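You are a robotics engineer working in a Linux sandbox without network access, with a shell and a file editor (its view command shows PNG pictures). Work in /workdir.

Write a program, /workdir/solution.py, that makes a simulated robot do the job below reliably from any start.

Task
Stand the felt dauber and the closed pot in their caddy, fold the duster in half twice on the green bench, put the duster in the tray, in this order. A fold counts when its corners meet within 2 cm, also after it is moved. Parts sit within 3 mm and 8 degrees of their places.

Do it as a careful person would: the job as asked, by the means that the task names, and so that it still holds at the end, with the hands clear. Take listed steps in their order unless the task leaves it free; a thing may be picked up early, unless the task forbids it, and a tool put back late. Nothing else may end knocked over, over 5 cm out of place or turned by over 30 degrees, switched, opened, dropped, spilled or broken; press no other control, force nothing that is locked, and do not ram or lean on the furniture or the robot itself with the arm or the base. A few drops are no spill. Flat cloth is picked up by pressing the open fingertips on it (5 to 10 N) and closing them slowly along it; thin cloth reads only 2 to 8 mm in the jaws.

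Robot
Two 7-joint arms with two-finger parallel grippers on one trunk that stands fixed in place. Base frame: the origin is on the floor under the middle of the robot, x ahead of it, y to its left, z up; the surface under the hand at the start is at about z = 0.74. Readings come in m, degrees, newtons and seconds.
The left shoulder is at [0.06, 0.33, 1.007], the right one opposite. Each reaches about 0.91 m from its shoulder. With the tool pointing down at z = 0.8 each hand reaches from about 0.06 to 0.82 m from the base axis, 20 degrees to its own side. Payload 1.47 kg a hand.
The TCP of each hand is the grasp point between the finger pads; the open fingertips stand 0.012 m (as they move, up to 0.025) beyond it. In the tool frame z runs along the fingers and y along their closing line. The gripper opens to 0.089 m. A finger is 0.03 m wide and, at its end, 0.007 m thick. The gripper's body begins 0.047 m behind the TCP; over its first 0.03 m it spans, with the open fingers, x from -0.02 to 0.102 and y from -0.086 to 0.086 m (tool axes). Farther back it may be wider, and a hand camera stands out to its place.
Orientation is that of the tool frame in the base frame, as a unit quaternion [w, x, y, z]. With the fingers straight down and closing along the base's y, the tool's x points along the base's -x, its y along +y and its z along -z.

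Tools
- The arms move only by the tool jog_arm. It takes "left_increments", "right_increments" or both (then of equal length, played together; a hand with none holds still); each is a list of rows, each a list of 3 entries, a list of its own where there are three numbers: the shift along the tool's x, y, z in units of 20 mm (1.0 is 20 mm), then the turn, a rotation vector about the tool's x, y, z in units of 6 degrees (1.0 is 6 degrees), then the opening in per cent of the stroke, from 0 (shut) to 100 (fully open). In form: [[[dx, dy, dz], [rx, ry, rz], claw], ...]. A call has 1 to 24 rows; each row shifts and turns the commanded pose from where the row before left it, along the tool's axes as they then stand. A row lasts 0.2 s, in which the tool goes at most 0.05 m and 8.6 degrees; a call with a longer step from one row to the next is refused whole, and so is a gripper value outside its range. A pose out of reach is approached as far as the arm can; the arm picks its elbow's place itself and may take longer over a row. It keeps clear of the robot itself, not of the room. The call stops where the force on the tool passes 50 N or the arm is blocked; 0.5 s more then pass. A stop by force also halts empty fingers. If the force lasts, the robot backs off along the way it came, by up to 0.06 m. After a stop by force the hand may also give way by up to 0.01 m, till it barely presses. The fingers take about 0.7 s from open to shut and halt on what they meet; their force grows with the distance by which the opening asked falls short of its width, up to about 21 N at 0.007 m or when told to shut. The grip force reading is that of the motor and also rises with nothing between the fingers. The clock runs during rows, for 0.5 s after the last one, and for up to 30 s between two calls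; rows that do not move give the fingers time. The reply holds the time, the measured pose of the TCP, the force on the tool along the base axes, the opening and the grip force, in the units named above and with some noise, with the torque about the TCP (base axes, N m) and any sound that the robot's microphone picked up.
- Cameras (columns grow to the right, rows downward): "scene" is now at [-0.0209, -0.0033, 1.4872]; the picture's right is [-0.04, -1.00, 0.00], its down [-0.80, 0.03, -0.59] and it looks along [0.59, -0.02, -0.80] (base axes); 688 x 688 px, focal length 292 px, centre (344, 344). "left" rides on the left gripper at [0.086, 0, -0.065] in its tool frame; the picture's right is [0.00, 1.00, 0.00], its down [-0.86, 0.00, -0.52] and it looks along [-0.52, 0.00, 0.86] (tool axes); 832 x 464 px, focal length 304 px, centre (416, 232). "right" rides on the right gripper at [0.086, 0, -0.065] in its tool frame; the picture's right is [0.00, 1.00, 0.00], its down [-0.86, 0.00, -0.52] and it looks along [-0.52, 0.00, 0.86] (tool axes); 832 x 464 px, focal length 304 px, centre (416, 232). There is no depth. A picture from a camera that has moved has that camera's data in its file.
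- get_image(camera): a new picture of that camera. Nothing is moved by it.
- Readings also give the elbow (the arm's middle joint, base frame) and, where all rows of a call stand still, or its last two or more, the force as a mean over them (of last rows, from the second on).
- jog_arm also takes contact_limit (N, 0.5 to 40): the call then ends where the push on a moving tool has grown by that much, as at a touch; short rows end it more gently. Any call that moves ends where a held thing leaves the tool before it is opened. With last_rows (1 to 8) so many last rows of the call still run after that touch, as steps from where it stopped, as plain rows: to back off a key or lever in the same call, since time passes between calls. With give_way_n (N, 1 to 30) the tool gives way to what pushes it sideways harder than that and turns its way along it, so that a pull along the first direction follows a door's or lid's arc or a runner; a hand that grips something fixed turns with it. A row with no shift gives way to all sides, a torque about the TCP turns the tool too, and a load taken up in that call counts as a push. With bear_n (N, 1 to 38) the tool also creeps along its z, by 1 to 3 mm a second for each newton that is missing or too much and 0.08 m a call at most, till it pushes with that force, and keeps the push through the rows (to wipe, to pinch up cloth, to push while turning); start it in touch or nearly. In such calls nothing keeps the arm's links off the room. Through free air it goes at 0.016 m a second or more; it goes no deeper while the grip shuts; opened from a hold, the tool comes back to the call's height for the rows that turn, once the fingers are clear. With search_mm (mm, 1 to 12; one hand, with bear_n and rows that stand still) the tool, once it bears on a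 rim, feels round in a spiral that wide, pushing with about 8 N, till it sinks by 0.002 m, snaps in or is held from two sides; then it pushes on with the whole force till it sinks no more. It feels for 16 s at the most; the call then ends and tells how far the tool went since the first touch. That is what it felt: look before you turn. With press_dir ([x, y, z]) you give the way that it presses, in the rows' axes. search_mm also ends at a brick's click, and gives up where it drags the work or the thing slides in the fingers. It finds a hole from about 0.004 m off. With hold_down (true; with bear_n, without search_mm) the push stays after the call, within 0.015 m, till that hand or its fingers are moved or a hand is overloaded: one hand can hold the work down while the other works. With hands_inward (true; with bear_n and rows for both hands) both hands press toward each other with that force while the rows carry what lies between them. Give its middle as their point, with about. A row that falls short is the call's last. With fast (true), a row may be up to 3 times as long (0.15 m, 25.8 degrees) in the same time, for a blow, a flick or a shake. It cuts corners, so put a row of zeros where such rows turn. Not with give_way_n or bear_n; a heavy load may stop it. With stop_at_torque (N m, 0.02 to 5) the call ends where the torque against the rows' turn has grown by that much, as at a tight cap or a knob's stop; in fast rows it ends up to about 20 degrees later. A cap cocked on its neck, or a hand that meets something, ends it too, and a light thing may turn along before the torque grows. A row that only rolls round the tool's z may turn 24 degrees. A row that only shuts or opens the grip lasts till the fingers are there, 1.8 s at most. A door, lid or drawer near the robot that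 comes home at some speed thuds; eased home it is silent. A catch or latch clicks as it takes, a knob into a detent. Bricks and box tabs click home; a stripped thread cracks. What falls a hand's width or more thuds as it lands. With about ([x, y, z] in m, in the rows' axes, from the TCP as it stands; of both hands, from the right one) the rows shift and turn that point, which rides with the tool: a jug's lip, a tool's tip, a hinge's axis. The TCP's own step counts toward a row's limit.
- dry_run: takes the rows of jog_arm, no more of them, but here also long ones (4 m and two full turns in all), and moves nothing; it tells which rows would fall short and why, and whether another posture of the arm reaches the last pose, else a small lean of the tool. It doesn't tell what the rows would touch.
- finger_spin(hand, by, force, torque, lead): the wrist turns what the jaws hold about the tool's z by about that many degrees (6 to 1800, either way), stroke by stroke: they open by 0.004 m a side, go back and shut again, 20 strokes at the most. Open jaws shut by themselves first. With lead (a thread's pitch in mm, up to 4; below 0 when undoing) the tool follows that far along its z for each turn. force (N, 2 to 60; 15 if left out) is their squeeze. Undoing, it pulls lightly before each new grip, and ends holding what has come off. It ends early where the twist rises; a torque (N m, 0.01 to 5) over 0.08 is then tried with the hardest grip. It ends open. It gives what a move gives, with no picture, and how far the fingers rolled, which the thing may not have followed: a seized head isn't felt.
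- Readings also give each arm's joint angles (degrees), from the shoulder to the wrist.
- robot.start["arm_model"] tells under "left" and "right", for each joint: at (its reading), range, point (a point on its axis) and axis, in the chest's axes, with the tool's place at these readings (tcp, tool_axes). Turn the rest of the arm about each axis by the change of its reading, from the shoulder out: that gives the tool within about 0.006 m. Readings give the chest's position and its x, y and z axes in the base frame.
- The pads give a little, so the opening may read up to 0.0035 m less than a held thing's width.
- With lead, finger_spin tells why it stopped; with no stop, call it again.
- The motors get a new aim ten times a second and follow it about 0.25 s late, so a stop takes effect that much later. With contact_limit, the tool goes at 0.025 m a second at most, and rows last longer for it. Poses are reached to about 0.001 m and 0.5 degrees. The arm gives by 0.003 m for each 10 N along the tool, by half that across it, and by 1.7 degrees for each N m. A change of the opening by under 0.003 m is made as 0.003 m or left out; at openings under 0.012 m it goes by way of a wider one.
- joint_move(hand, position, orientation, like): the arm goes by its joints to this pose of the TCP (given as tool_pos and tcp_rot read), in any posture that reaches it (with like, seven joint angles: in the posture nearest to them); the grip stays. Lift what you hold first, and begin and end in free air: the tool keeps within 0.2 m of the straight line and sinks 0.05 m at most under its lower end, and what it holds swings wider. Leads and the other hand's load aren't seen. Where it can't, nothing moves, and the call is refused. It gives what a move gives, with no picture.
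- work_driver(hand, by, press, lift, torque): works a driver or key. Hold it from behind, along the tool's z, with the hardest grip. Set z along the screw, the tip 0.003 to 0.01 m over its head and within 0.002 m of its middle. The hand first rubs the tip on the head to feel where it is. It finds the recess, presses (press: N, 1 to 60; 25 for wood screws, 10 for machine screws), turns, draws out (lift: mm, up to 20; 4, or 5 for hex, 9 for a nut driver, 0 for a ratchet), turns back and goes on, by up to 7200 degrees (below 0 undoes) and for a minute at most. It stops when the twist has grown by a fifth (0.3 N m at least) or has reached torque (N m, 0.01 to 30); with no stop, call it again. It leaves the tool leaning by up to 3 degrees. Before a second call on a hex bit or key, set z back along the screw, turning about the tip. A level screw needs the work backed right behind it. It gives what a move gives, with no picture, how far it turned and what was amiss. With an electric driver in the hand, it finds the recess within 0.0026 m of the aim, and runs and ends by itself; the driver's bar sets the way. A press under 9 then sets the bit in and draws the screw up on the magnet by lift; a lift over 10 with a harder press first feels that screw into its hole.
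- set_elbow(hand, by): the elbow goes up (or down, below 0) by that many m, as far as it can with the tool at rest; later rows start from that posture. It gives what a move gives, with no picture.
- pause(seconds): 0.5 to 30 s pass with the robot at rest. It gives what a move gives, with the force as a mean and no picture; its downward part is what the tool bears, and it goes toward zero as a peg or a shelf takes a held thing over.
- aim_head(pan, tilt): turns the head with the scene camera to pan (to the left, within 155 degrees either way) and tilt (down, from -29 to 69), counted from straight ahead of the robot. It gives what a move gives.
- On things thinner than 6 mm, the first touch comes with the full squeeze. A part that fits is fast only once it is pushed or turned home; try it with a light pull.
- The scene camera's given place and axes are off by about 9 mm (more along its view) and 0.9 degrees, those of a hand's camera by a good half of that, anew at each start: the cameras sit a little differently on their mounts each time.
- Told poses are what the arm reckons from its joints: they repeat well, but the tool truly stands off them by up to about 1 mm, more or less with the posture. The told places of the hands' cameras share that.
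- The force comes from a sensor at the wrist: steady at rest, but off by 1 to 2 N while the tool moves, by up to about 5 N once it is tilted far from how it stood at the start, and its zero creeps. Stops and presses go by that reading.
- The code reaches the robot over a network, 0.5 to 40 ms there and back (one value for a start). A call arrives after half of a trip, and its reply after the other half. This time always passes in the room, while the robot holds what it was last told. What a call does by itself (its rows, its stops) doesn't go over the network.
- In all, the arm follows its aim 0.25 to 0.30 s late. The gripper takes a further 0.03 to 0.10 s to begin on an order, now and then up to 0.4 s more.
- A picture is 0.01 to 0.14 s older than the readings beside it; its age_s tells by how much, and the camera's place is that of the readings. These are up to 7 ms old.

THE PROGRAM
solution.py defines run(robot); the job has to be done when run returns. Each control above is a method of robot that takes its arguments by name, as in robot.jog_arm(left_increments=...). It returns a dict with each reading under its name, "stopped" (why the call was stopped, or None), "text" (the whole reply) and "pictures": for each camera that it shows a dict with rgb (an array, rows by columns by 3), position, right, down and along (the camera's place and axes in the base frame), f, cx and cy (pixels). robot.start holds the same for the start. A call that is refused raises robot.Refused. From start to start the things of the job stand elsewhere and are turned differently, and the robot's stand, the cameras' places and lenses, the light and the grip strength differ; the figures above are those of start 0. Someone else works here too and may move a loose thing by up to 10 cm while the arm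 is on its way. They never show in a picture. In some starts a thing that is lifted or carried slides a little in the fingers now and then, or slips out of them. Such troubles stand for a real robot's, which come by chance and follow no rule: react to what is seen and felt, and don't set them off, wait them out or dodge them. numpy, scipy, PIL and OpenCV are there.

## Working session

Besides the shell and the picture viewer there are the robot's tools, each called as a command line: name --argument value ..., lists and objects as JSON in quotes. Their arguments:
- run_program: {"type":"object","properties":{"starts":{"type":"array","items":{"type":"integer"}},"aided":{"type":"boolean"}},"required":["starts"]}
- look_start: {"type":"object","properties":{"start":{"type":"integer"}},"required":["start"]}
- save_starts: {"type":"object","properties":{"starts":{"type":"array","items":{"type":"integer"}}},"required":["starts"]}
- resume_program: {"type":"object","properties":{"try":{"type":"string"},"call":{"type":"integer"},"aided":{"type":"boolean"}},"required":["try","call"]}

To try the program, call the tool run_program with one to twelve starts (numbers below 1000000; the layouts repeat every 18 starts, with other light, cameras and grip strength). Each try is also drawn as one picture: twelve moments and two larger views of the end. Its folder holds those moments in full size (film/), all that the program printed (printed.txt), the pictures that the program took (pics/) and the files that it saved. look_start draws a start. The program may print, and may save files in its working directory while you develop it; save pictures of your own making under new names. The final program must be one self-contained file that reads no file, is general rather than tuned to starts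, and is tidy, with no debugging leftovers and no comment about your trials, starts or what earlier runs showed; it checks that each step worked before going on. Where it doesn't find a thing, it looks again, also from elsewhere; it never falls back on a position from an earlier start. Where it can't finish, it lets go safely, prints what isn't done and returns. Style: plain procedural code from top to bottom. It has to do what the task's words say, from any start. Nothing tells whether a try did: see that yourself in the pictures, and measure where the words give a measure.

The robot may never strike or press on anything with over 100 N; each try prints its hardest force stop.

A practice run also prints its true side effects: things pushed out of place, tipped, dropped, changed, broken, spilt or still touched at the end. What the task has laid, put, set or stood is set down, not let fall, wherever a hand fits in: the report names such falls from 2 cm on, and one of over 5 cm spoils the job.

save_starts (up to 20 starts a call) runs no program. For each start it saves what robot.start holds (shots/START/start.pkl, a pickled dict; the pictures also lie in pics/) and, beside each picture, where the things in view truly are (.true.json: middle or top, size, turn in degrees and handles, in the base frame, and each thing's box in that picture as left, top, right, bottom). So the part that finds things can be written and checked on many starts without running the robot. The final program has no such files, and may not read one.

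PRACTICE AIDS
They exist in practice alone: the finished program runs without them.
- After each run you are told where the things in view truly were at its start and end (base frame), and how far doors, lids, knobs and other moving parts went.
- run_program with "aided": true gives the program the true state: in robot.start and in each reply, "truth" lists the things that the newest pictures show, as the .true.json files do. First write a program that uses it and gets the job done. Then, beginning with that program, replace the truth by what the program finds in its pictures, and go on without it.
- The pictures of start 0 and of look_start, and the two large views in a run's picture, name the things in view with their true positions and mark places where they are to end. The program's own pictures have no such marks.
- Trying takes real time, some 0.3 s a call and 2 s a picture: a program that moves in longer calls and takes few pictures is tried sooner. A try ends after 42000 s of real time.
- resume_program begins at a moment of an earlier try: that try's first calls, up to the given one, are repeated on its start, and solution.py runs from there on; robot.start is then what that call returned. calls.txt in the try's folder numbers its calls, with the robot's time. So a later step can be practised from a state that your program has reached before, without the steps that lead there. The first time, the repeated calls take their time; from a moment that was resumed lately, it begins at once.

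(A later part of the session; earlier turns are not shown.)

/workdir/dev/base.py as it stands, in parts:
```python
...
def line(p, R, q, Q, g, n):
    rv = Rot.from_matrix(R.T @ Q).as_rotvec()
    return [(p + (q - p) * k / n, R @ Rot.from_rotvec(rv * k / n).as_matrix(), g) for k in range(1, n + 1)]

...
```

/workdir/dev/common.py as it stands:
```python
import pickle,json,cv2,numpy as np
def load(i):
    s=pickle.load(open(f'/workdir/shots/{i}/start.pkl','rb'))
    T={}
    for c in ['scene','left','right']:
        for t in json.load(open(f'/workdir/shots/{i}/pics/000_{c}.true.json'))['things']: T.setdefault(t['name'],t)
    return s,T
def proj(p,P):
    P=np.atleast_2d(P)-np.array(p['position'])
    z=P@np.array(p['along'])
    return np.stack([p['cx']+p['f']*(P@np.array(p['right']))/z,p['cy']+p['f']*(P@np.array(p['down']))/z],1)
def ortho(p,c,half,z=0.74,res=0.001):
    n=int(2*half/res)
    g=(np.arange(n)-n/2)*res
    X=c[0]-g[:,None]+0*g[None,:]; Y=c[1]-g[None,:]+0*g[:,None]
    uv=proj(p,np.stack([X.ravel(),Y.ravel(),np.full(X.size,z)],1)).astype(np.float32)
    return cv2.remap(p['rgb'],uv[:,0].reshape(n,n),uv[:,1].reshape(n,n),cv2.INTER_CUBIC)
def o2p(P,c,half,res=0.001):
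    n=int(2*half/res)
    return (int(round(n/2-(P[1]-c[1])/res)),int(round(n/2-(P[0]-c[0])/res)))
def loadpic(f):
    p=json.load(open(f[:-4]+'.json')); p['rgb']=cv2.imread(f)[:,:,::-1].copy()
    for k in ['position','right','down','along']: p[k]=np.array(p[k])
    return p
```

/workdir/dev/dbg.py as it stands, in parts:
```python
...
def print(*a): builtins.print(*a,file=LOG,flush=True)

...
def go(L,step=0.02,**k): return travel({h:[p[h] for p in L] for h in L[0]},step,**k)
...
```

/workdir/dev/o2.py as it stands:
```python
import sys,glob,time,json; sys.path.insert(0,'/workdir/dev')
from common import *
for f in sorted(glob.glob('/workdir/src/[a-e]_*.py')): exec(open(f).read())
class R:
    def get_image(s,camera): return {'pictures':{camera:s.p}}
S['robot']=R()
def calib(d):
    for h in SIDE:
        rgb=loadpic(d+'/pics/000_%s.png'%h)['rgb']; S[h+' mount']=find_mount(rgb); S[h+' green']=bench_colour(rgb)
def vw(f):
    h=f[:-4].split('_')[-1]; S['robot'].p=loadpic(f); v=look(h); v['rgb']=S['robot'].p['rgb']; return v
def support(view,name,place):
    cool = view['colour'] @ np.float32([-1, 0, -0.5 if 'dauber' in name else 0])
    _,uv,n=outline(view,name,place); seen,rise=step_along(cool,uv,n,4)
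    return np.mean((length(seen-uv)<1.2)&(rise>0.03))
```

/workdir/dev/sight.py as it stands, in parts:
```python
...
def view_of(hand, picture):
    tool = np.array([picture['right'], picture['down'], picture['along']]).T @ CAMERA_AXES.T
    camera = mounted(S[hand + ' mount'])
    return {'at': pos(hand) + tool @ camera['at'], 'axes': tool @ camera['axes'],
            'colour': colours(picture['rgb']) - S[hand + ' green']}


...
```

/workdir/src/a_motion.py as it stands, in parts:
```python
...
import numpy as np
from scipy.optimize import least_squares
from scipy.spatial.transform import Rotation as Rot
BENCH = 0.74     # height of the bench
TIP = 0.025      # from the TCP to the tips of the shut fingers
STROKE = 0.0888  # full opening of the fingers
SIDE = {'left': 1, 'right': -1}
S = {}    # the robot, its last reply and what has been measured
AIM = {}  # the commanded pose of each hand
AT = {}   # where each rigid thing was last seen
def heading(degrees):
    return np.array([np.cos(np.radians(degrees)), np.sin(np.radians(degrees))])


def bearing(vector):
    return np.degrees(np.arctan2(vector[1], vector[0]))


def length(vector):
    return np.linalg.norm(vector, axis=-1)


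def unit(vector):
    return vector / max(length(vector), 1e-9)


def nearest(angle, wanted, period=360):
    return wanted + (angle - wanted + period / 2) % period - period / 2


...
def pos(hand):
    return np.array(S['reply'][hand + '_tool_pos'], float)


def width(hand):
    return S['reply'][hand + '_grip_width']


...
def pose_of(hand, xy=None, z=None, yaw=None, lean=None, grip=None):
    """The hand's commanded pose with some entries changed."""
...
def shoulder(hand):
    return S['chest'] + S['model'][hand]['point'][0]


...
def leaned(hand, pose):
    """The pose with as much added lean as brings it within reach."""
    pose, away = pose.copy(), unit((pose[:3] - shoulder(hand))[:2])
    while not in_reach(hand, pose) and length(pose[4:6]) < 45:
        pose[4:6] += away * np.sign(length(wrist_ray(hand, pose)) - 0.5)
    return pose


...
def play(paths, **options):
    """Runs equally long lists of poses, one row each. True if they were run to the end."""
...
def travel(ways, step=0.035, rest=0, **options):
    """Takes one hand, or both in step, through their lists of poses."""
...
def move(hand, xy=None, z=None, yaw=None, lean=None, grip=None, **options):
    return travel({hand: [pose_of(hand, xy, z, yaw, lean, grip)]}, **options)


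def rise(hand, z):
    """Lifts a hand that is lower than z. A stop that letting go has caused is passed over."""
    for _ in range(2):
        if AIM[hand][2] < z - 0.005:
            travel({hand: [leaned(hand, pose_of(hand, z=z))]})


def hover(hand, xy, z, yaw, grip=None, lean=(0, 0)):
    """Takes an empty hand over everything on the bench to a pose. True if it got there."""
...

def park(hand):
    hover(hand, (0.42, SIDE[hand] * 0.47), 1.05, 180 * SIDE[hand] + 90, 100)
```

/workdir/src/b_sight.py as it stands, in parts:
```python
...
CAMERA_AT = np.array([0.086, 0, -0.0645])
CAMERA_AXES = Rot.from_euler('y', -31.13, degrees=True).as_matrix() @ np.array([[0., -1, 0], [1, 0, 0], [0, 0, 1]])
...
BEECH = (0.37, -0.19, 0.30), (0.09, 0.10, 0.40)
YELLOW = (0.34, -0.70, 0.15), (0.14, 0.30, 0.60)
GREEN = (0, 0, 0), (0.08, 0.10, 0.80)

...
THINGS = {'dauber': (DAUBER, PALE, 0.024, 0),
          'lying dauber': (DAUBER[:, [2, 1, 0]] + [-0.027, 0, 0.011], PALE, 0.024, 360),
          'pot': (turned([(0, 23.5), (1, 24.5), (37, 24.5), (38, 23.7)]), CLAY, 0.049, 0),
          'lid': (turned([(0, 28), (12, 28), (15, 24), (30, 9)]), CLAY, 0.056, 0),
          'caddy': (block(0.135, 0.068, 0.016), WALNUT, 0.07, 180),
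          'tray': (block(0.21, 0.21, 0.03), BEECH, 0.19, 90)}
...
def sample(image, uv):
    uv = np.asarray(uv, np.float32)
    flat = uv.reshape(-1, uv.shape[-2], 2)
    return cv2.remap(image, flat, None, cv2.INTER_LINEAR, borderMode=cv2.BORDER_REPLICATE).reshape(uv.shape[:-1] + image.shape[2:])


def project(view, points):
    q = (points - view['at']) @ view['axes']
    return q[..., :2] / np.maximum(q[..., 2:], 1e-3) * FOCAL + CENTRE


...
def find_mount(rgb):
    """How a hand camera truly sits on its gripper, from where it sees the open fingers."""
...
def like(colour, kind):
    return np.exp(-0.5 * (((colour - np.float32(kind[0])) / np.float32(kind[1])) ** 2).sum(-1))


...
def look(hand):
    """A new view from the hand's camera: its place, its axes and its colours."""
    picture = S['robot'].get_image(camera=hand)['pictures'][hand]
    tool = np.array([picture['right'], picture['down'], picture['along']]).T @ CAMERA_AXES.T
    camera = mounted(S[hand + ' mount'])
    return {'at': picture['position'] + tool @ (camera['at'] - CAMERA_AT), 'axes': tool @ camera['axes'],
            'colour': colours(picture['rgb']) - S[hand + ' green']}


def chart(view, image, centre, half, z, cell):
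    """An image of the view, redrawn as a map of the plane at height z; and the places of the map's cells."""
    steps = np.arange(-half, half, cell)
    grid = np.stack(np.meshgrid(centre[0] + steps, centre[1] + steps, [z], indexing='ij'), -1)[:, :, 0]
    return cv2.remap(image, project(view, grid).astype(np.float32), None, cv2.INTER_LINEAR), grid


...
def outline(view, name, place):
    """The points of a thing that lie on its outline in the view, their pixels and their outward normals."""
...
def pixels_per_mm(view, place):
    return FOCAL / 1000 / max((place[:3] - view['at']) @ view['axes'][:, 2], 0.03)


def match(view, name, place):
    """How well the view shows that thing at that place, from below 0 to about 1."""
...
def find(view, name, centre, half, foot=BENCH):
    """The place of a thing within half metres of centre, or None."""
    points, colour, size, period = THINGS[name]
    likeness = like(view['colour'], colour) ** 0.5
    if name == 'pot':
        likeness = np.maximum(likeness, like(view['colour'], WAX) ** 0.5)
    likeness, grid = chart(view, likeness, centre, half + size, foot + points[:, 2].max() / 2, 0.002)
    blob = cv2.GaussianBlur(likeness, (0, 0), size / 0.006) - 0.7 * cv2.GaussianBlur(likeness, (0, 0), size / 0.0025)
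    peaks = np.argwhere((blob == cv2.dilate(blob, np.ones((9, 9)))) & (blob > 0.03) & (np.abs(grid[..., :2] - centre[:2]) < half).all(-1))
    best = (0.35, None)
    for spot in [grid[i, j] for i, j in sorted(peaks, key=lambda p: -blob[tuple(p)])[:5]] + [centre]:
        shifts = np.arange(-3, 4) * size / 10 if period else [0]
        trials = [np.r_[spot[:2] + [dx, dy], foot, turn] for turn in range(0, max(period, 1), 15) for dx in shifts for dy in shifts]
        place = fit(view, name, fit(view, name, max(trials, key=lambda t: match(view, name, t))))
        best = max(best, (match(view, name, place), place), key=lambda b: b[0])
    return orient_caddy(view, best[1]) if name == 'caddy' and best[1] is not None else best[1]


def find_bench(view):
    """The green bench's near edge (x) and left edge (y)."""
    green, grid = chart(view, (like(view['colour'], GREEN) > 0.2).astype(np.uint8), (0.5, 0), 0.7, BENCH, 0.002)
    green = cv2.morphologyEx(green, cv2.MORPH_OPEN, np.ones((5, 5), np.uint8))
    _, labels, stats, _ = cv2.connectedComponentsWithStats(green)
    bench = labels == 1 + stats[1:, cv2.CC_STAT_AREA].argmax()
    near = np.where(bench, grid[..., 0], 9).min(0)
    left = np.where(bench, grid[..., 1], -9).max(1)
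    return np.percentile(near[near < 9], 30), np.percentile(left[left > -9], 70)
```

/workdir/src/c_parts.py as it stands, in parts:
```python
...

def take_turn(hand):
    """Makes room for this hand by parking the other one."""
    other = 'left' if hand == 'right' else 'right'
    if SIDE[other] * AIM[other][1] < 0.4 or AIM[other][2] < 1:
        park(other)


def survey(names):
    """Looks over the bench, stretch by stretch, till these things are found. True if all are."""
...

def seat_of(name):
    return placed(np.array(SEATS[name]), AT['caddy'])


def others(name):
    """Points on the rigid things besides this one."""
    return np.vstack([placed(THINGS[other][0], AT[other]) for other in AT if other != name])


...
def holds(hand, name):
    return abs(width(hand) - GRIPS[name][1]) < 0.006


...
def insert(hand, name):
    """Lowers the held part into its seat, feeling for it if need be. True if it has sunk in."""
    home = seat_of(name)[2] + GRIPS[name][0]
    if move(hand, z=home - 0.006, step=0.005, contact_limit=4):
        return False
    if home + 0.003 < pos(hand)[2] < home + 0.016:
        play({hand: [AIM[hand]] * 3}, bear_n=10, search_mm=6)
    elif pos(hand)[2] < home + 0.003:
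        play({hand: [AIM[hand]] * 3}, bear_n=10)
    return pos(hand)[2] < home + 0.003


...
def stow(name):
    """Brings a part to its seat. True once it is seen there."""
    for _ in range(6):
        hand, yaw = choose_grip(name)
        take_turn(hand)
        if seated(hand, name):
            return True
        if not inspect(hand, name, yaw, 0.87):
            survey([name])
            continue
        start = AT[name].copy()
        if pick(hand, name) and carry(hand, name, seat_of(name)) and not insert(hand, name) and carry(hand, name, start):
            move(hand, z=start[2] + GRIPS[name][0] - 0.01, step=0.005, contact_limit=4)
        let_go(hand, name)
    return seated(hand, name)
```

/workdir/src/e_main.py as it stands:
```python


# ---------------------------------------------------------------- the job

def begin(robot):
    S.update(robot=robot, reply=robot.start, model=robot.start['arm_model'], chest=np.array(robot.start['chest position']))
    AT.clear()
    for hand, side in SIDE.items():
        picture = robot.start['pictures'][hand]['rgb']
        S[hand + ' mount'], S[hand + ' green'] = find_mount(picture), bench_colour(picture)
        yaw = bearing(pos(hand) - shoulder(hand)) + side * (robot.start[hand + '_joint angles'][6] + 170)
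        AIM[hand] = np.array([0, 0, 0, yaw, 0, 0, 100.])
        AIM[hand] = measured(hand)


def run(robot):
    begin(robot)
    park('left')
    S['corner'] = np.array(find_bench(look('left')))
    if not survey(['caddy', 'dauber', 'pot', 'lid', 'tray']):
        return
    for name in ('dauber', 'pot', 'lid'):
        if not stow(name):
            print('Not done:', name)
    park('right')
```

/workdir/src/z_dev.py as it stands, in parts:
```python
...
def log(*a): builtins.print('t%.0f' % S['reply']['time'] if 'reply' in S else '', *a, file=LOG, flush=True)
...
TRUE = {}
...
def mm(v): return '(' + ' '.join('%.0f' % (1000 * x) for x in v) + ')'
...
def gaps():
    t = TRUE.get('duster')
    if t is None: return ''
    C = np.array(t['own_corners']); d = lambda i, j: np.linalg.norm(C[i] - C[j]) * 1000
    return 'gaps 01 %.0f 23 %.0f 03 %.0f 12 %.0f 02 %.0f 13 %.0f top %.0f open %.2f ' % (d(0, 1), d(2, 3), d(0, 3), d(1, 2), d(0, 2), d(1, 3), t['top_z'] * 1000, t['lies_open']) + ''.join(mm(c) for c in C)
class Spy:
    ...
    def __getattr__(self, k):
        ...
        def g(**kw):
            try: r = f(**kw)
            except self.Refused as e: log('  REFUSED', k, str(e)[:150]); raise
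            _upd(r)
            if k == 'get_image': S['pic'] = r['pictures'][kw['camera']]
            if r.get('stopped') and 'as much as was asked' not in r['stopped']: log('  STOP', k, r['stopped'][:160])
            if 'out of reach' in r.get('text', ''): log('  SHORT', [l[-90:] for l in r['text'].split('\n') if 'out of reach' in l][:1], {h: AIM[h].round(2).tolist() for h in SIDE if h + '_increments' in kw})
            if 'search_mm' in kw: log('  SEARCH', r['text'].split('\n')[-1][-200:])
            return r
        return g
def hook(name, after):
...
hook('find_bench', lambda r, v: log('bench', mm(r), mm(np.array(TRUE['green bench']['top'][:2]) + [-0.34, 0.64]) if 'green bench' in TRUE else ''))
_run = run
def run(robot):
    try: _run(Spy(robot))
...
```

```bash
cd /workdir/src; python3 - <<'E'
s=open('b_sight.py').read()
s=s.replace("""picture['position'] + tool @ (camera['at'] - CAMERA_AT)""","""pos(hand) + tool @ camera['at']""")
s=s.replace("best = (0.35, None)","best = (0.5, None)")
open('b_sight.py','w').write(s)
s=open('../dev/o2.py').read()
s=s.replace("S['robot'].p=loadpic(f);","p=S['robot'].p=loadpic(f); S['reply']={h+'_tool_pos':p['position']-np.array([p['right'],p['down'],p['along']]).T@CAMERA_AXES.T@CAMERA_AT};")
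open('../dev/o2.py','w').write(s)
E
cat > ../dev/t7.py <<'E'
from o2 import *
NAMES={'dauber':'felt dauber','pot':'turned pot','lid':'turned lid','caddy':'caddy','tray':'tray'}
for i in range(0,18,4):
    s,T=load(i)
    for h in SIDE:
        p=s['pictures'][h]; w,x,y,z=s[h+'_tcp_rot']; print(np.degrees((Rot.from_quat([x,y,z,w]).inv()*Rot.from_matrix(np.array([p['right'],p['down'],p['along']]).T@CAMERA_AXES.T)).as_rotvec()).round(2),np.degrees(find_mount(p['rgb'])[3:]).round(2),end=' ')
    print()
good={n:[] for n in NAMES}; bad={n:[] for n in NAMES}
for st in (18,19,25,26,27,29):
    d='/workdir/runs/032_start%d'%st; calib(d); _,T=load(st%18); b=T['green bench']['top']; x0=b[0]-.34; y1=b[1]+.64
    fs=[f for f in sorted(glob.glob(d+'/pics/*t.png'))[2:] if json.load(open(f[:-4]+'.json'))['position'][2]>1.05]
    for k,f in enumerate(fs[1:9]):
        v=vw(f); AT.clear()
        for n,tn in NAMES.items():
            for c in ([x0+.2,y1-.42],[x0+.2,y1-.85],[x0+.2,y1+0.1]):
                q=find(v,n,np.array(c),0.25)
                if q is None: continue
                t=np.array((T[tn].get('centre') or T[tn]['top'])[:2]); e=length(q[:2]-t); incad=length(q[:2]-T['caddy']['centre'][:2])<0.06
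                if e<0.015: good[n].append(match(v,n,q))
                elif not incad: bad[n].append('%d/%s %.2f (%.2f %.2f)'%(st,f[-13:-10],match(v,n,q),q[0]-x0,q[1]-y1))
for n in NAMES: print(n,len(good[n]),np.percentile(good[n],[0,10,50]).round(2),bad[n][:12])
E
cd ../dev; python3 t7.py
```

```text
[-0.06 -0.03  0.01] [-0.2  -0.22  0.13] [-0.09 -0.08 -0.08] [-0.02 -0.04  0.09] 
[ 0.01  0.03 -0.04] [-0.24  0.06  0.48] [ 0.06 -0.01  0.05] [ 0.46 -0.53  0.35] 
[0.   0.09 0.04] [-0.11  0.21 -0.24] [ 0.04 -0.    0.05] [ 0.67 -0.21 -0.62] 
[-0.08  0.01  0.02] [0.17 0.43 0.25] [0.01 0.14 0.01] [-0.26 -0.43 -0.37] 
[-0.06  0.03  0.02] [-0.11  0.16 -0.17] [-0.07  0.01  0.06] [-0.32  0.3   0.53] 
dauber 7 [0.76 0.77 0.81] ['18/009 0.67 (0.28 -0.68)', '18/049 0.66 (0.28 -0.68)', '18/052 0.63 (0.23 -0.70)', '18/059 0.75 (0.28 -0.68)', '18/059 0.75 (0.28 -0.68)', '18/063 0.64 (0.14 -1.04)', '18/072 0.68 (0.28 -0.68)', '19/067 0.62 (0.23 -0.69)', '19/070 0.57 (0.27 -0.67)', '19/074 0.79 (0.28 -0.68)', '19/074 0.79 (0.28 -0.68)', '19/077 0.65 (0.23 -0.70)']
pot 13 [0.55 0.55 0.68] []
lid 44 [0.51 0.6  0.76] []
caddy 34 [0.52 0.65 0.81] ['26/058 0.52 (0.27 -0.92)', '26/065 0.50 (0.26 -1.00)']
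tray 46 [0.58 0.63 0.86] []
```

```bash
cd /workdir/dev; cat > t7.py <<'E'
from o2 import *
good=[];bad=[]; tiles=[]
def ring(v,n,q):
    _,uv,nm=outline(v,n,q); g=1.5+6*pixels_per_mm(v,q)
    return np.mean(like(sample(v['colour'],uv+g*nm),THINGS[n][1])<0.05)
for st in (18,19,25,26,27,29):
    d='/workdir/runs/032_start%d'%st; calib(d); _,T=load(st%18); b=T['green bench']['top']; x0=b[0]-.34; y1=b[1]+.64
    fs=[f for f in sorted(glob.glob(d+'/pics/*t.png')) if json.load(open(f[:-4]+'.json'))['position'][2]>1.0]
    for k,f in enumerate(fs[:12]):
        v=vw(f); AT.clear(); n='dauber'; seen=[]
        for c in ([x0+.12,y1-.42],[x0+.12,y1-.55],[x0+.28,y1-.72],[x0+.12,y1-1]):
            q=find(v,n,np.array(c),0.12)
            if q is None or any(length(q-o)<0.01 for o in seen): continue
            seen.append(q)
            e=length(q[:2]-T['felt dauber']['centre'][:2]); incad=length(q[:2]-T['caddy']['centre'][:2])<0.06
            r=(match(v,n,q),support(v,n,q),ring(v,n,q))
            (good if e<0.015 or incad else bad).append(r)
print(len(good),len(bad)); np.set_printoptions(linewidth=200)
print(np.array(sorted(good,key=lambda r:r[0]*r[1]))[:14].T.round(2)); print(np.array(sorted(bad,key=lambda r:-r[0]*r[1]))[:14].T.round(2))
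E
python3 t7.py
```

```text
61 54
[[0.56 0.51 0.52 0.74 0.72 0.65 0.75 0.78 0.63 0.56 0.65 0.6  0.78 0.68]
 [0.07 0.1  0.14 0.16 0.17 0.21 0.19 0.19 0.25 0.28 0.27 0.29 0.24 0.27]
 [0.9  0.87 0.81 0.82 0.93 0.96 0.84 0.99 1.   0.86 0.72 0.51 0.91 0.99]]
[[0.79 0.79 0.75 0.77 0.81 0.7  0.69 0.71 0.64 0.68 0.67 0.69 0.75 0.68]
 [0.85 0.84 0.84 0.8  0.67 0.74 0.73 0.69 0.74 0.65 0.62 0.61 0.56 0.6 ]
 [0.69 0.68 0.69 0.42 0.74 0.55 0.5  0.4  0.47 0.57 0.83 0.82 0.82 0.81]]
```

```bash
cd /workdir/dev; python3 - <<'E'
s=open('t7.py').read()
s=s.replace("""g=1.5+6*pixels_per_mm(v,q)
    return np.mean(like(sample(v['colour'],uv+g*nm),THINGS[n][1])<0.05)""","""g=pixels_per_mm(v,q)*np.array([7,14,21])[:,None,None]
    return np.mean(like(sample(v['colour'],uv+g*nm),THINGS[n][1])<0.05)""")
s=s.replace("r=(match(v,n,q),support(v,n,q),ring(v,n,q))","r=(match(v,n,q),ring(v,n,q),incad,q[0]-x0,q[1]-y1)")
open('t7.py','w').write(s)
E
python3 t7.py
```

```text
61 54
[[ 0.59  0.66  0.65  0.7   0.67  0.71  0.6   0.72  0.52  0.52  0.51  0.71  0.56  0.56]
 [ 0.17  0.22  0.22  0.24  0.38  0.42  0.51  0.53  0.75  0.81  0.9   0.66  0.86  0.87]
 [ 1.    1.    1.    1.    1.    1.    1.    1.    0.    1.    1.    1.    1.    1.  ]
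 [ 0.14  0.14  0.14  0.14  0.13  0.13  0.12  0.14  0.04  0.13  0.15  0.13  0.14  0.15]
 [-0.39 -0.39 -0.39 -0.39 -0.5  -0.5  -0.51 -0.56 -0.61 -0.49 -0.59 -0.51 -0.58 -0.57]]
[[ 0.76  0.75  0.81  0.73  0.71  0.75  0.79  0.68  0.75  0.67  0.66  0.68  0.66  0.71]
 [ 0.94  0.92  0.76  0.85  0.85  0.78  0.74  0.84  0.76  0.84  0.84  0.8   0.81  0.75]
 [ 0.    0.    0.    0.    0.    0.    0.    0.    0.    0.    0.    0.    0.    0.  ]
 [ 0.33  0.33  0.28  0.28  0.21  0.28  0.28  0.28  0.19  0.28  0.28  0.27  0.33  0.31]
 [-0.7  -0.7  -0.68 -0.68 -1.   -0.68 -0.68 -0.68 -0.94 -0.68 -0.68 -0.69 -0.7  -0.73]]
```

```bash
cd /workdir/dev; cat > t8.py <<'E'
from o2 import *
tiles=[]
for st in (18,19,25,26,27,29):
    d='/workdir/runs/032_start%d'%st; calib(d); _,T=load(st%18); b=T['green bench']['top']; x0=b[0]-.34; y1=b[1]+.64
    f=sorted(glob.glob(d+'/pics/*left.png'))[1]; v=vw(f); c=v['colour']
    def at(P,r=0.02): 
        g=np.stack(np.meshgrid(np.linspace(-r,r,15),np.linspace(-r,r,15),[0]),-1).reshape(-1,3)+P
        q=sample(c,project(v,g)); return '%s..%s'%(np.percentile(q,3,0).round(2),np.percentile(q,97,0).round(2))
    print(st,'cloth',at(np.array(T['duster']['centre']),0.04),'wood',at(np.array([x0+0.1,y1+0.05,0.74]),0.03))
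    rgb=v['rgb'][:,150:680,::-1]; y=np.clip(-c[:,150:680,1]*250,0,255).astype(np.uint8)
    tiles.append(np.vstack([rgb,cv2.applyColorMap(y,cv2.COLORMAP_JET)]))
cv2.imwrite('v.png',cv2.resize(np.hstack(tiles),None,fx=0.5,fy=0.5,interpolation=cv2.INTER_AREA))
E
python3 t8.py
```

```text
18 cloth [ 0.22 -0.82 -0.34]..[ 0.42 -0.19  0.7 ] wood [ 0.28 -0.18  0.04]..[ 0.37 -0.12  0.55]
19 cloth [ 0.23 -0.82 -0.89]..[ 0.42 -0.19  0.54] wood [ 0.27 -0.16 -0.02]..[ 0.68 -0.01  0.55]
25 cloth [ 0.26 -0.79 -0.76]..[ 0.39 -0.15  0.43] wood [ 0.27 -0.16 -0.1 ]..[ 0.3  -0.11  0.22]
26 cloth [ 0.31 -0.8  -0.74]..[ 0.43 -0.33  0.46] wood [ 0.29 -0.2  -0.41]..[1.08 0.02 0.43]
27 cloth [ 0.26 -0.82 -0.7 ]..[ 0.43 -0.21  0.61] wood [ 0.28 -0.2   0.13]..[ 0.31 -0.14  0.33]
29 cloth [ 0.27 -0.82 -0.79]..[ 0.4  -0.2   0.48] wood [ 0.28 -0.16 -0.02]..[ 0.31 -0.1   0.27]
```

View /workdir/dev/v.png

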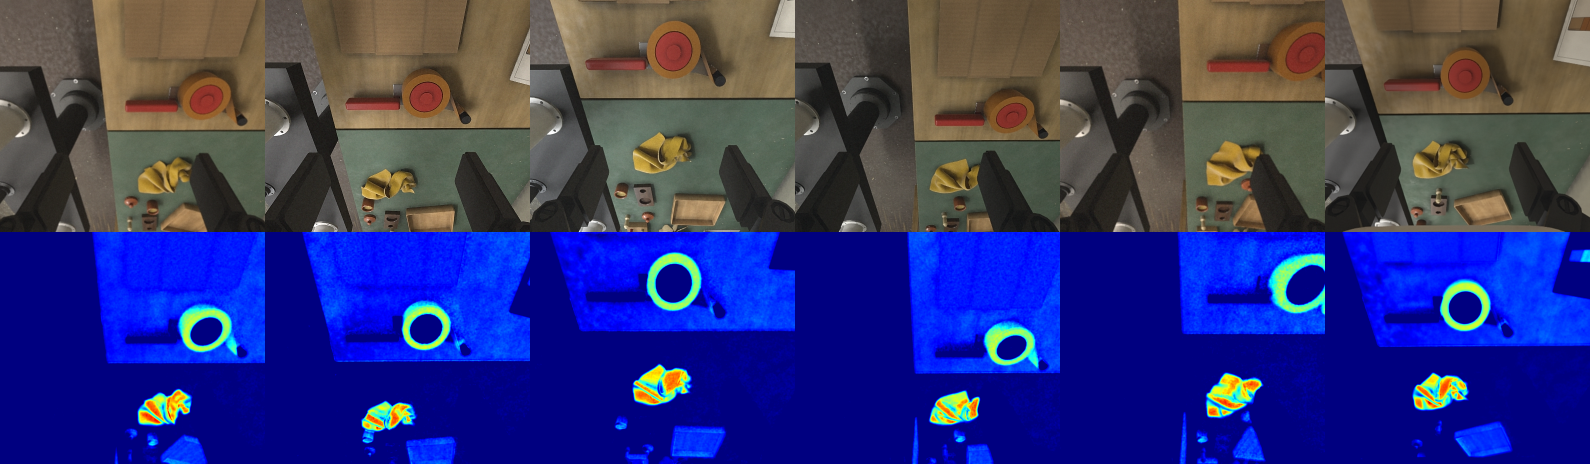

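```bash
cd /workdir/src; python3 - <<'E'
s=open('a_motion.py').read()
s=s.replace('''def park(hand):
    hover(hand, (0.42, SIDE[hand] * 0.47), 1.05, 180 * SIDE[hand] + 90, 100)
''','''def park(hand):
    """Takes a hand out of the other one's way."""
    spot = np.array([0.42, SIDE[hand] * 0.56])
    if length(AIM[hand][:2] - spot) > 0.02:
        hover(hand, spot, 1.06, 270 if hand == 'left' else -150, 100)
''')
s=s.replace("SIDE = {'left': 1, 'right': -1}\n","SIDE = {'left': 1, 'right': -1}\nOTHER = {'left': 'right', 'right': 'left'}\n")
s=s.replace("from scipy.optimize","from scipy.ndimage import gaussian_filter1d, minimum_filter1d\nfrom scipy.optimize")
open('a_motion.py','w').write(s)

s=open('b_sight.py').read()
s=s.replace("- centre[:2]) < half).all(-1))","- centre[:2]) < half + size / 2).all(-1))")
s=s.replace("return np.percentile(near[near < 9], 30), np.percentile(left[left > -9], 70)","return np.array([np.percentile(near[near < 9], 30) + 0.008, np.percentile(left[left > -9], 70) - 0.011])")
s=s.replace("YELLOW = (0.34, -0.70, 0.15), (0.14, 0.30, 0.60)\n","")
open('b_sight.py','w').write(s)

s=open('c_parts.py').read()
a=s.index("def take_turn"); b=s.index("def seat_of")
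s=s[:a]+'''def survey(names, first=0):
    """Looks over the bench, stretch by stretch, till these things are found. True if all are."""
    park('left')
    missing = set(names)
    for offset in np.roll([(0.15, -0.44), (0.1, -0.56), (0.2, -0.26), (0.36, -0.42), (0.06, -0.36), (0.3, -0.6)], -first, 0):
        spot = S['corner'] + offset
        hover('right', (max(spot[0], 0.32), spot[1]), 1.05, -90, 100)
        view = look('right')
        for name in sorted(missing):
            place = find(view, name, spot, 0.2)
            if place is not None:
                AT[name] = place
                missing.remove(name)
        if not missing:
            return True
    return False


def inspect(hand, name, yaw):
    """Comes nearer to a part and finds it anew, till it is where it was expected. True if it is."""
    for z in (0.95, 0.87, 0.87, 0.87):
        hover(hand, AT[name][:2], z, yaw, 100)
        place = find(look(hand), name, AT[name], 0.04, AT[name][2])
        if place is None:
            return False
        shift, AT[name] = length((place - AT[name])[:2]), place
        if z < 0.9 and shift < 0.008:
            return True
    return False


'''+s[b:]
s=s.replace("        take_turn(hand)\n","        park(OTHER[hand])\n").replace("inspect(hand, name, yaw, 0.87)","inspect(hand, name, yaw)")
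s=s.replace("""    for _ in range(6):
        hand, yaw""","""    for attempt in range(6):
        hand, yaw""").replace("survey([name])","survey([name], attempt)")
s=s.replace('''    if home + 0.003 < pos(hand)[2] < home + 0.016:
        play({hand: [AIM[hand]] * 3}, bear_n=10, search_mm=6)
    elif pos(hand)[2] < home + 0.003:
        play({hand: [AIM[hand]] * 3}, bear_n=10)
''','''    if pos(hand)[2] < home + 0.016:
        play({hand: [AIM[hand]] * 8}, bear_n=10)
        if pos(hand)[2] > home + 0.003:
            play({hand: [AIM[hand]] * 3}, bear_n=10, search_mm=6)
''')
s=s.replace("def others(name):","def others(name=None):")
open('c_parts.py','w').write(s)
E
cat > d_cloth.py <<'E'


# ---------------------------------------------------------------- seeing the duster

EDGE = 0.31  # the duster's side


def left_of(vector):
    return np.array([-vector[1], vector[0]])


def area(outline):
    return np.sum(outline[:, 0] * np.roll(outline[:, 1], -1) - outline[:, 1] * np.roll(outline[:, 0], -1)) / 2


def mark_out():
    """Finds the middle of the free patch of bench between its left edge and the rigid things."""
    near, left = S['corner']
    right = others()[:, 1].max() + 0.005
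    S['patch'] = np.array([max(near + 0.025, 0.32) + EDGE / 2, min((left + right) / 2, right + 0.19, left - 0.165)])


def trace_duster(view, centre, z):
    """The duster's outline at height z, as points 1 mm apart that run anticlockwise, or None."""
    colour, grid = chart(view, view['colour'], centre, 0.35, z, 0.001)
    (near, left), x, y = S['corner'], grid[..., 0], grid[..., 1]
    green = (x > near + 0.01) & (y < left - 0.01) & (y > others()[:, 1].max() + 0.01)
    yellow = np.where(green, colour[..., 0] - colour[..., 1] > 0.42, colour[..., 1] < -0.33) & (y < left + 0.06)
    yellow = cv2.morphologyEx(yellow.astype(np.uint8), cv2.MORPH_OPEN, np.ones((3, 3), np.uint8))
    contours = [c for c in cv2.findContours(yellow, cv2.RETR_EXTERNAL, cv2.CHAIN_APPROX_NONE)[0] if cv2.contourArea(c) > 5000]
    if not contours:
        return None
    columns, rows = max(contours, key=cv2.contourArea)[:, 0].T
    points = gaussian_filter1d(grid[rows, columns, :2], 1.5, axis=0, mode='wrap')
    run = np.r_[0, np.cumsum(length(np.diff(points, axis=0)))]
    points = np.stack([np.interp(np.arange(0, run[-1], 0.001), run, axis) for axis in points.T], 1)
    return points if area(points) > 0 else points[::-1]


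def see_duster(centre):
    """Looks for the duster, first round centre, till all of it is in view. Its outline, or None."""
    spots = [S['patch'], AT['tray'][:2], AT['caddy'][:2]]
    for _ in range(5):
        hand = 'left' if centre[1] > S['patch'][1] - 0.15 else 'right'
        park(OTHER[hand])
        hover(hand, centre + [0, 0.09], 1.12, 180 * SIDE[hand] + 90, 100)
        view = look(hand)
        outline = trace_duster(view, centre, BENCH + 0.002)
        if outline is None:
            centre, spots = spots[0], spots[1:] + spots[:1]
            continue
        rows = project(view, np.c_[outline, np.full(len(outline), BENCH)])[:, 1]
        if 3 < rows.min() and rows.max() < 320:
            break
        centre = (outline.min(0) + outline.max(0)) / 2 + [0, 0.03 if rows.min() <= 3 else -0.03]
    return outline


def vertices(outline):
    """The outline's sharp points: their numbers, the angles there and the directions that halve them."""
    ahead, behind = (bearing((np.roll(outline, k, 0) - outline).T) for k in (-25, 25))
    angle = (behind - ahead) % 360
    sharp = np.flatnonzero((angle == minimum_filter1d(angle, 41, mode='wrap')) & (angle < 150))
    return [(i, angle[i], heading(ahead[i] + angle[i] / 2)) for i in sharp]


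def cramped(spot):
    return length(others()[:, :2] - spot).min() < 0.035


def best_edge(outline):
    """The two vertices, in anticlockwise order, that look most like the ends of one of the duster's edges, and their flaw."""
    choices = [(np.inf, None, None, np.inf)]
    points = [v for v in vertices(outline) if not cramped(outline[v[0]] + 0.03 * v[2])]
    for a in points:
        for b in points:
            chord = outline[b[0]] - outline[a[0]]
            if 0.2 < length(chord) < EDGE + 0.05:
                between = np.roll(outline, -a[0], 0)[:(b[0] - a[0]) % len(outline)]
                bulge = abs((between - between[0]) @ left_of(unit(chord))).max()
                flaw = abs(length(chord) - EDGE) / 0.03 + (abs(a[1] - 92) + abs(b[1] - 92)) / 30 + bulge / 0.03
                choices.append((flaw + left_of(unit(chord)) @ S['trailing'], a, b, flaw))
    return min(choices, key=lambda choice: choice[0])[1:]


def sides_of(outline):
    """The middles of the four sides of a duster that lies as a rectangle, anticlockwise, and how far its outline strays from them."""
    box = cv2.boxPoints(cv2.minAreaRect((outline * 1000).astype(np.float32))).astype(float) / 1000
    box = box if area(box) > 0 else box[::-1]
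    middles, stray = [], 0
    for a, b in zip(box, np.roll(box, -1, 0)):
        along, inward = (outline - (a + b) / 2) @ unit(b - a), (outline - a) @ left_of(unit(b - a))
        side = (abs(along) < length(b - a) / 2 - 0.02) & (inward < np.ptp(inward) / 2)
        middles.append((a + b) / 2 + np.median(inward[side]) * left_of(unit(b - a)))
        stray = max(stray, np.ptp(inward[side]))
    return np.array(middles), stray


def lies_as(outline, long, short):
    """True if the outline is a rectangle of about these measures."""
    middles, stray = sides_of(outline)
    measures = np.sort(length(middles[:2] - middles[2:]))
    return stray < 0.022 and (abs(measures - [short, long]) < 0.016).all()


# ---------------------------------------------------------------- handling the duster

def has_cloth(hand):
    return 0.0008 <= width(hand) < 0.03


def touch(hand, opening, floor=BENCH):
    move(hand, z=floor + 0.055, grip=opening)
    move(hand, z=floor + 0.008, step=0.005, contact_limit=3)


def pinch(hands, opening, floor=BENCH):
    """Presses the open fingertips on the cloth and closes them along it. True if each hand has it."""
    for hand in hands:
        touch(hand, opening, floor)
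    play({hand: [pose_of(hand, grip=opening * share) for share in np.r_[1, 1, np.linspace(1, 0, 7), 0, 0]] for hand in hands}, bear_n=7)
    return all(map(has_cloth, hands))


def pinch_edge(hand, edge, inward, depth, thickness):
    """Pins all layers with one finger and pushes their edge up to it with the other. True if the hand has them."""
    span = depth + 0.006
    yaw = nearest(bearing(inward) + 90, 180 * SIDE[hand], 180)
    park(OTHER[hand])
    hover(hand, edge + inward * (depth - span / 2), 0.85, yaw, span / STROKE * 100, np.degrees(thickness / span) * inward)
    touch(hand, span / STROKE * 100)
    play({hand: [AIM[hand]] * 4}, bear_n=9)
    pinned = AIM[hand][:2] + inward * span / 2
    play({hand: [pose_of(hand, pinned - inward * gap / 2, lean=np.degrees(thickness / max(gap, 0.02)) * inward, grip=gap / STROKE * 100)
                 for gap in np.r_[np.linspace(span, 0, 9)[1:], 0, 0]]}, bear_n=9)
    return has_cloth(hand)


def release(hands, opening=30):
    """Opens the fingers where they are and lifts them clear."""
    travel({hand: [pose_of(hand, grip=opening)] for hand in hands}, rest=1)
    for hand in hands:
        rise(hand, 0.86)


def drape(hand, end, way):
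    """Lowers cloth that hangs from one hand along a slope, so that it trails behind the hand, and lets go."""
    steps = ((-0.2, AIM[hand][2]), (-0.12, min(AIM[hand][2], 0.92)), (0, BENCH + 0.035))
    for _ in range(2):
        if travel({hand: [leaned(hand, pose_of(hand, end + s * way, z, lean=(0, 0))) for s, z in steps]}, 0.025) or not has_cloth(hand):
            break
    release([hand])
    S['trailing'] = np.zeros(2)


def abandon():
    """After a grip is lost: lays down on the patch what a hand still holds."""
    keeper = next((hand for hand in SIDE if has_cloth(hand) and AIM[hand][2] > 0.8), None)
    release([hand for hand in SIDE if hand != keeper])
    if keeper:
        park(OTHER[keeper])
        drape(keeper, S['patch'] - [0.11, 0], heading(180))


def take_pair(a, b, opening):
    """Pinches the cloth at two spots, one with each hand. True if both have it."""
    if heading(60) @ (a - b) < 0:
        a, b = b, a
    turn = nearest(bearing(a - b), 60)
    there = hover('left', a, 0.85, turn + 180, opening) and hover('right', b, 0.85, turn - 180, opening)
    return there and pinch(SIDE, opening)


def carry_pair(steps, span=None, step=0.025):
    """Moves both hands as one through steps of (middle, z, turn, opening). True if they got through."""
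    span = span or length((AIM['left'] - AIM['right'])[:2])
    return travel({hand: [leaned(hand, pose_of(hand, middle + side * span / 2 * heading(turn), z, turn + 180 * side, (0, 0), grip))
                          for middle, z, turn, grip in steps] for hand, side in SIDE.items()}, step)


def lift_pair(first, spot, z):
    """Lifts the cloth to the first height, then on to z over a spot, with the hands side by side."""
    middle, turn = (AIM['left'] + AIM['right'])[:2] / 2, nearest(bearing(AIM['left'] - AIM['right']), 60)
    steps = [(middle + t * (spot - middle), first + (z - first) * min(1.5 * t, 1), turn + t * (90 - turn), 0) for t in np.linspace(0, 1, 7)]
    return carry_pair(steps + steps[-1:] * 3) and all(map(has_cloth, SIDE))


def spread(outline, a, b):
    """Takes the duster by two vertices, stretches it in the air and draws it down flat on the patch."""
    inward = left_of(unit(outline[b[0]] - outline[a[0]]))
    if not take_pair(*[outline[i] + 0.029 * halving + 0.005 * inward for i, _, halving in (a, b)], 55):
        return release(SIDE)
    way = heading(0 if inward[0] < -0.5 else 180)
    end = S['patch'] + 0.13 * way
    if not lift_pair(0.82, end - 0.3 * way, 1.07):
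        return abandon()
    travel({hand: [pose_of(hand, (AIM[hand][0], S['patch'][1] + side * 0.19))] for hand, side in SIDE.items()}, 0.005, contact_limit=2.5)
    span = length((pos('left') - pos('right'))[:2]) - 0.008
    slope = ((-0.31, 1.05), (-0.28, 1.0), (-0.03, 0.785), (0, 0.769))
    if not (all(map(has_cloth, SIDE)) and carry_pair([(end + s * way, z, 90, 0) for s, z in slope], span)):
        return abandon()
    shares = np.r_[0, 0, np.linspace(0, 1, 6), 1]
    play({hand: [pose_of(hand, AIM[hand][:2] + 0.024 * share * way, grip=55 * share) for share in shares] for hand in SIDE}, bear_n=4)
    release(SIDE, 55)
    S['trailing'] = -way


def shake_out(outline):
    """Lifts the duster by one vertex, so that it falls open, and lays it on the patch."""
    spots = [outline[i] + 0.025 * halving for i, _, halving in sorted(vertices(outline), key=lambda v: v[1])]
    spot = next((spot for spot in spots if not cramped(spot)), outline.mean(0))
    hand = min(SIDE, key=lambda hand: length(spot - shoulder(hand)[:2]))
    park(OTHER[hand])
    if not (hover(hand, spot, 0.85, 180 * SIDE[hand], 50) and pinch([hand], 50)):
        return release([hand])
    rise(hand, 1.15)
    drape(hand, S['patch'] - [0.11, 0], heading(180))


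def fold_sheet(outline, a, b):
    """Lifts the flat duster along its middle line, so that the halves hang together, and lays it down as a strip."""
    along = unit(outline[b[0]] - outline[a[0]])
    grips = []
    for corner, sense in ((a[0], -1), (b[0], 1)):
        side = np.roll(outline, -corner, 0)[::sense][1:250]
        grips.append(side[np.argmin(abs(length(side - outline[corner]) - EDGE / 2))] - 0.017 * sense * along)
    if not take_pair(*grips, 50):
        return release(SIDE)
    way = heading(0 if left_of(along)[0] < -0.5 else 180)
    end = np.array([S['patch'][0] - 0.065, S['patch'][1]]) + EDGE / 4 * way
    slope = ((-0.21, 0.905), (-0.17, 0.885), (-0.12, 0.85), (-0.06, 0.8), (-0.02, 0.775), (0, 0.772))
    if not (lift_pair(0.925, end - 0.22 * way, 0.925) and carry_pair([(end + s * way, z, 90, 0) for s, z in slope], step=0.02)):
        return abandon()
    for _ in range(2):
        if carry_pair([(end + s * way, z, 90, 20) for s, z in ((0, 0.772), (0, 0.776), (0.04, 0.782), (0.04, 0.86))], step=0.02):
            break
    S['trailing'] = np.zeros(2)


def fold_strip(outline):
    """Takes both layers at the strip's right end and carries them over in an arc to its left end."""
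    middles = sides_of(outline)[0]
    first = np.argmax(length(middles[:2] - middles[2:]))
    start, goal = sorted(middles[first::2], key=lambda middle: middle[1])
    way, depth = unit(goal - start), 0.042
    if not pinch_edge('left', start, way, depth, 0.0015):
        return release(['left'])
    radius = length(goal - start) / 2 - depth

    def tips_at(s, height, lean, grip=0):
        tcp = TIP * heading(90 - lean) + [s, height]
        return pose_of('left', start + tcp[0] * way, BENCH + 0.002 + tcp[1], lean=-lean * way, grip=grip)

    arc = [tips_at(*radius * heading(180 - a) + [depth + radius, 0], np.interp(a, [60, 150], [0, 30])) for a in np.r_[15:151:15, 162, 172]]
    if travel({'left': arc}, 0.02):
        s = depth + 2 * radius
        travel({'left': [tips_at(s, 0.016, 30, 25)] * 3}, 0.02)
        travel({'left': [tips_at(s + 0.025, 0.055, 30, 25), tips_at(s + 0.025, 0.08, 0, 25)]}, 0.02)
    release(['left'])
    S['open side'] = way


def fold_duster():
    """Spreads the duster and folds it twice, starting over where a step has gone wrong. Its outline when folded, or None."""
    folds, S['trailing'] = 0, np.zeros(2)
    for _ in range(8):
        outline = see_duster(S['patch'])
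        if outline is None:
            return None
        a, b, flaw = best_edge(outline)
        if folds == 2 and lies_as(outline, EDGE / 2, EDGE / 2):
            return outline
        if folds and lies_as(outline, EDGE, EDGE / 2):
            fold_strip(outline)
            folds = 2
        elif flaw < 1.2 and area(outline) > 0.87 * EDGE ** 2:
            fold_sheet(outline, a, b)
            folds = 1
        else:
            spread(outline, a, b) if a else shake_out(outline)
            folds = 0
    return None


def lay_in_tray(outline):
    """Takes the folded duster by its last crease and draws it over the rim into the tray."""
    middles = sides_of(outline)[0]
    crease = np.argmin(middles @ S['open side'])
    inward = unit(middles[crease - 2] - middles[crease])
    if not pinch_edge('right', middles[crease], inward, 0.05, 0.003):
        return release(['right'])
    way = heading(nearest(AT['tray'][3], -90, 90))
    yaw = AIM['right'][3] + nearest(bearing(way) - bearing(-inward), 0)
    steps = [pose_of('right', AIM['right'][:2] + s * inward, z, lean=(0, 0)) for s, z in ((0.01, 0.8), (0.04, 0.95))]
    slope = ((-0.13, 0.95), (-0.13, 0.95), (-0.1, 0.92), (-0.04, 0.86), (0.02, 0.81), (0.05, 0.79), (0.06, 0.778))
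    steps += [pose_of('right', AT['tray'][:2] + s * way, z, yaw, (0, 0)) for s, z in slope]
    travel({'right': [leaned('right', pose) for pose in steps]}, 0.018)
    release(['right'], 25)
E
python3 - <<'E'
s=open('e_main.py').read()
s=s.replace("""    park('left')
    S['corner'] = np.array(find_bench(look('left')))
""","""    hover('left', (0.42, 0.42), 1.08, 270)
    S['corner'] = find_bench(look('left'))
""")
s=s.replace("""    park('right')
""","""    mark_out()
    outline = fold_duster()
    if outline is not None:
        lay_in_tray(outline)
        see_duster(AT['tray'][:2])
    park('right')
""")
open('e_main.py','w').write(s)
s=open('z_dev.py').read()
s=s.replace("_run = run\n",'''import pickle
DBG = []; DATA = []
def tile(im, tag):
    cv2.putText(im, str(tag), (4, 16), 0, 0.5, (255, 255, 255), 1)
    DBG.append(im)
    r = DBG + [np.zeros_like(im)] * (-len(DBG) % 6)
    cv2.imwrite('dbg.jpg', np.vstack([np.hstack(r[k:k + 6]) for k in range(0, len(r), 6)]))
def _trace(r, view, centre, z):
    if r is None: return log(' trace None')
    c = (r.min(0) + r.max(0)) / 2; half = 0.2 if np.ptp(r, axis=0).max() > 0.22 else 0.125; cell = half / 150
    im = np.ascontiguousarray(chart(view, S['pic']['rgb'], c, half, z, cell)[0][:300, :300][::-1, ::-1, ::-1])
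    px = lambda p: tuple(int(round(v)) for v in (299 - (p[:2] - c + half) / cell)[::-1])
    t = TRUE.get('duster')
    for k, q in enumerate(np.array(t['own_corners']) if t else []):
        cv2.circle(im, px(q), 2, (255, 0, 0), 1); cv2.putText(im, str(k), px(q), 0, 0.45, (255, 60, 60), 1)
    a, b, flaw = best_edge(r)
    if a: cv2.line(im, px(r[a[0]]), px(r[b[0]]), (0, 0, 255), 1)
    m, stray = sides_of(r)
    txt = 'A%.2f f%.1f %.0fx%.0f s%.0f' % (area(r) / EDGE ** 2, flaw, *(1000 * np.sort(length(m[:2] - m[2:]))), 1000 * stray)
    tile(im, 't%.0f ' % S['reply']['time'] + txt); log(' trace', txt, gaps())
    DATA.append(dict(view={k: view[k] for k in ('at', 'axes')}, rgb=S['pic']['rgb'], outline=r, truth=t, time=S['reply']['time'], green={h: S[h + ' green'] for h in SIDE}, AT=dict(AT), corner=S['corner']))
    pickle.dump(DATA, open('data.pkl', 'wb'))
hook('trace_duster', _trace)
def state(): return ' | '.join('%s w%.1f' % (mm(pos(h)), width(h) * 1000) for h in SIDE)
for _n in ('pinch', 'pinch_edge', 'lift_pair', 'take_pair', 'abandon', 'drape'):
    hook(_n, lambda r, *a, _n=_n, **k: log(' ' + _n, r, state()))
for _n in ('spread', 'shake_out', 'fold_sheet', 'fold_strip', 'lay_in_tray'):
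    hook(_n, lambda r, *a, _n=_n: log(_n.upper()))
hook('mark_out', lambda r: log('patch', mm(S['patch']), mm(S['corner'])))
_run = run
''')
s=s.replace("if 'search_mm' in kw: log('  SEARCH', r['text'].split('\\n')[-1][-200:])","if 'search_mm' in kw: log('  SEARCH from', [mm(pos(h)) for h in SIDE if h + '_increments' in kw])")
open('z_dev.py','w').write(s)
E
./mk.sh; cd ../dev; cat > t9.py <<'E'
from o2 import *
for st in (18,19,25,26,27,29):
    d='/workdir/runs/032_start%d'%st; calib(d); _,T=load(st%18); b=T['green bench']['top']; x0=b[0]-.34; y1=b[1]+.64
    S['corner']=np.array([x0,y1]); AT.clear(); AT['tray']=np.r_[T['tray']['top'][:2],.74,T['tray']['yaw']]; AT['caddy']=np.r_[T['caddy']['centre'][:2],.74,T['caddy']['yaw']]; mark_out(); S['trailing']=np.zeros(2)
    v=vw(d+'/pics/000_left.png'); o=trace_duster(v,S['patch'],0.742); a,b,f=best_edge(o)
    print(st,S['patch'].round(3),area(o)/EDGE**2,o[a[0]].round(3),o[b[0]].round(3),f,T['duster']['own_corners'][1:3],lies_as(o,.3,.15))
E
python3 t9.py
```

```text
18 [0.53  0.087] 0.27566321664521876 [ 0.447 -0.009] [0.659 0.099] 4.496857772788005 [[0.646, 0.093, 0.761], [0.447, 0.03, 0.741]] FalseTraceback (most recent call last):
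  File "/workdir/dev/t9.py", line 6, in <module>
    print(st,S['patch'].round(3),area(o)/EDGE**2,o[a[0]].round(3),o[b[0]].round(3),f,T['duster']['own_corners'][1:3],lies_as(o,.3,.15))
                                                   ~^^^
TypeError: 'NoneType' object is not subscriptable
```

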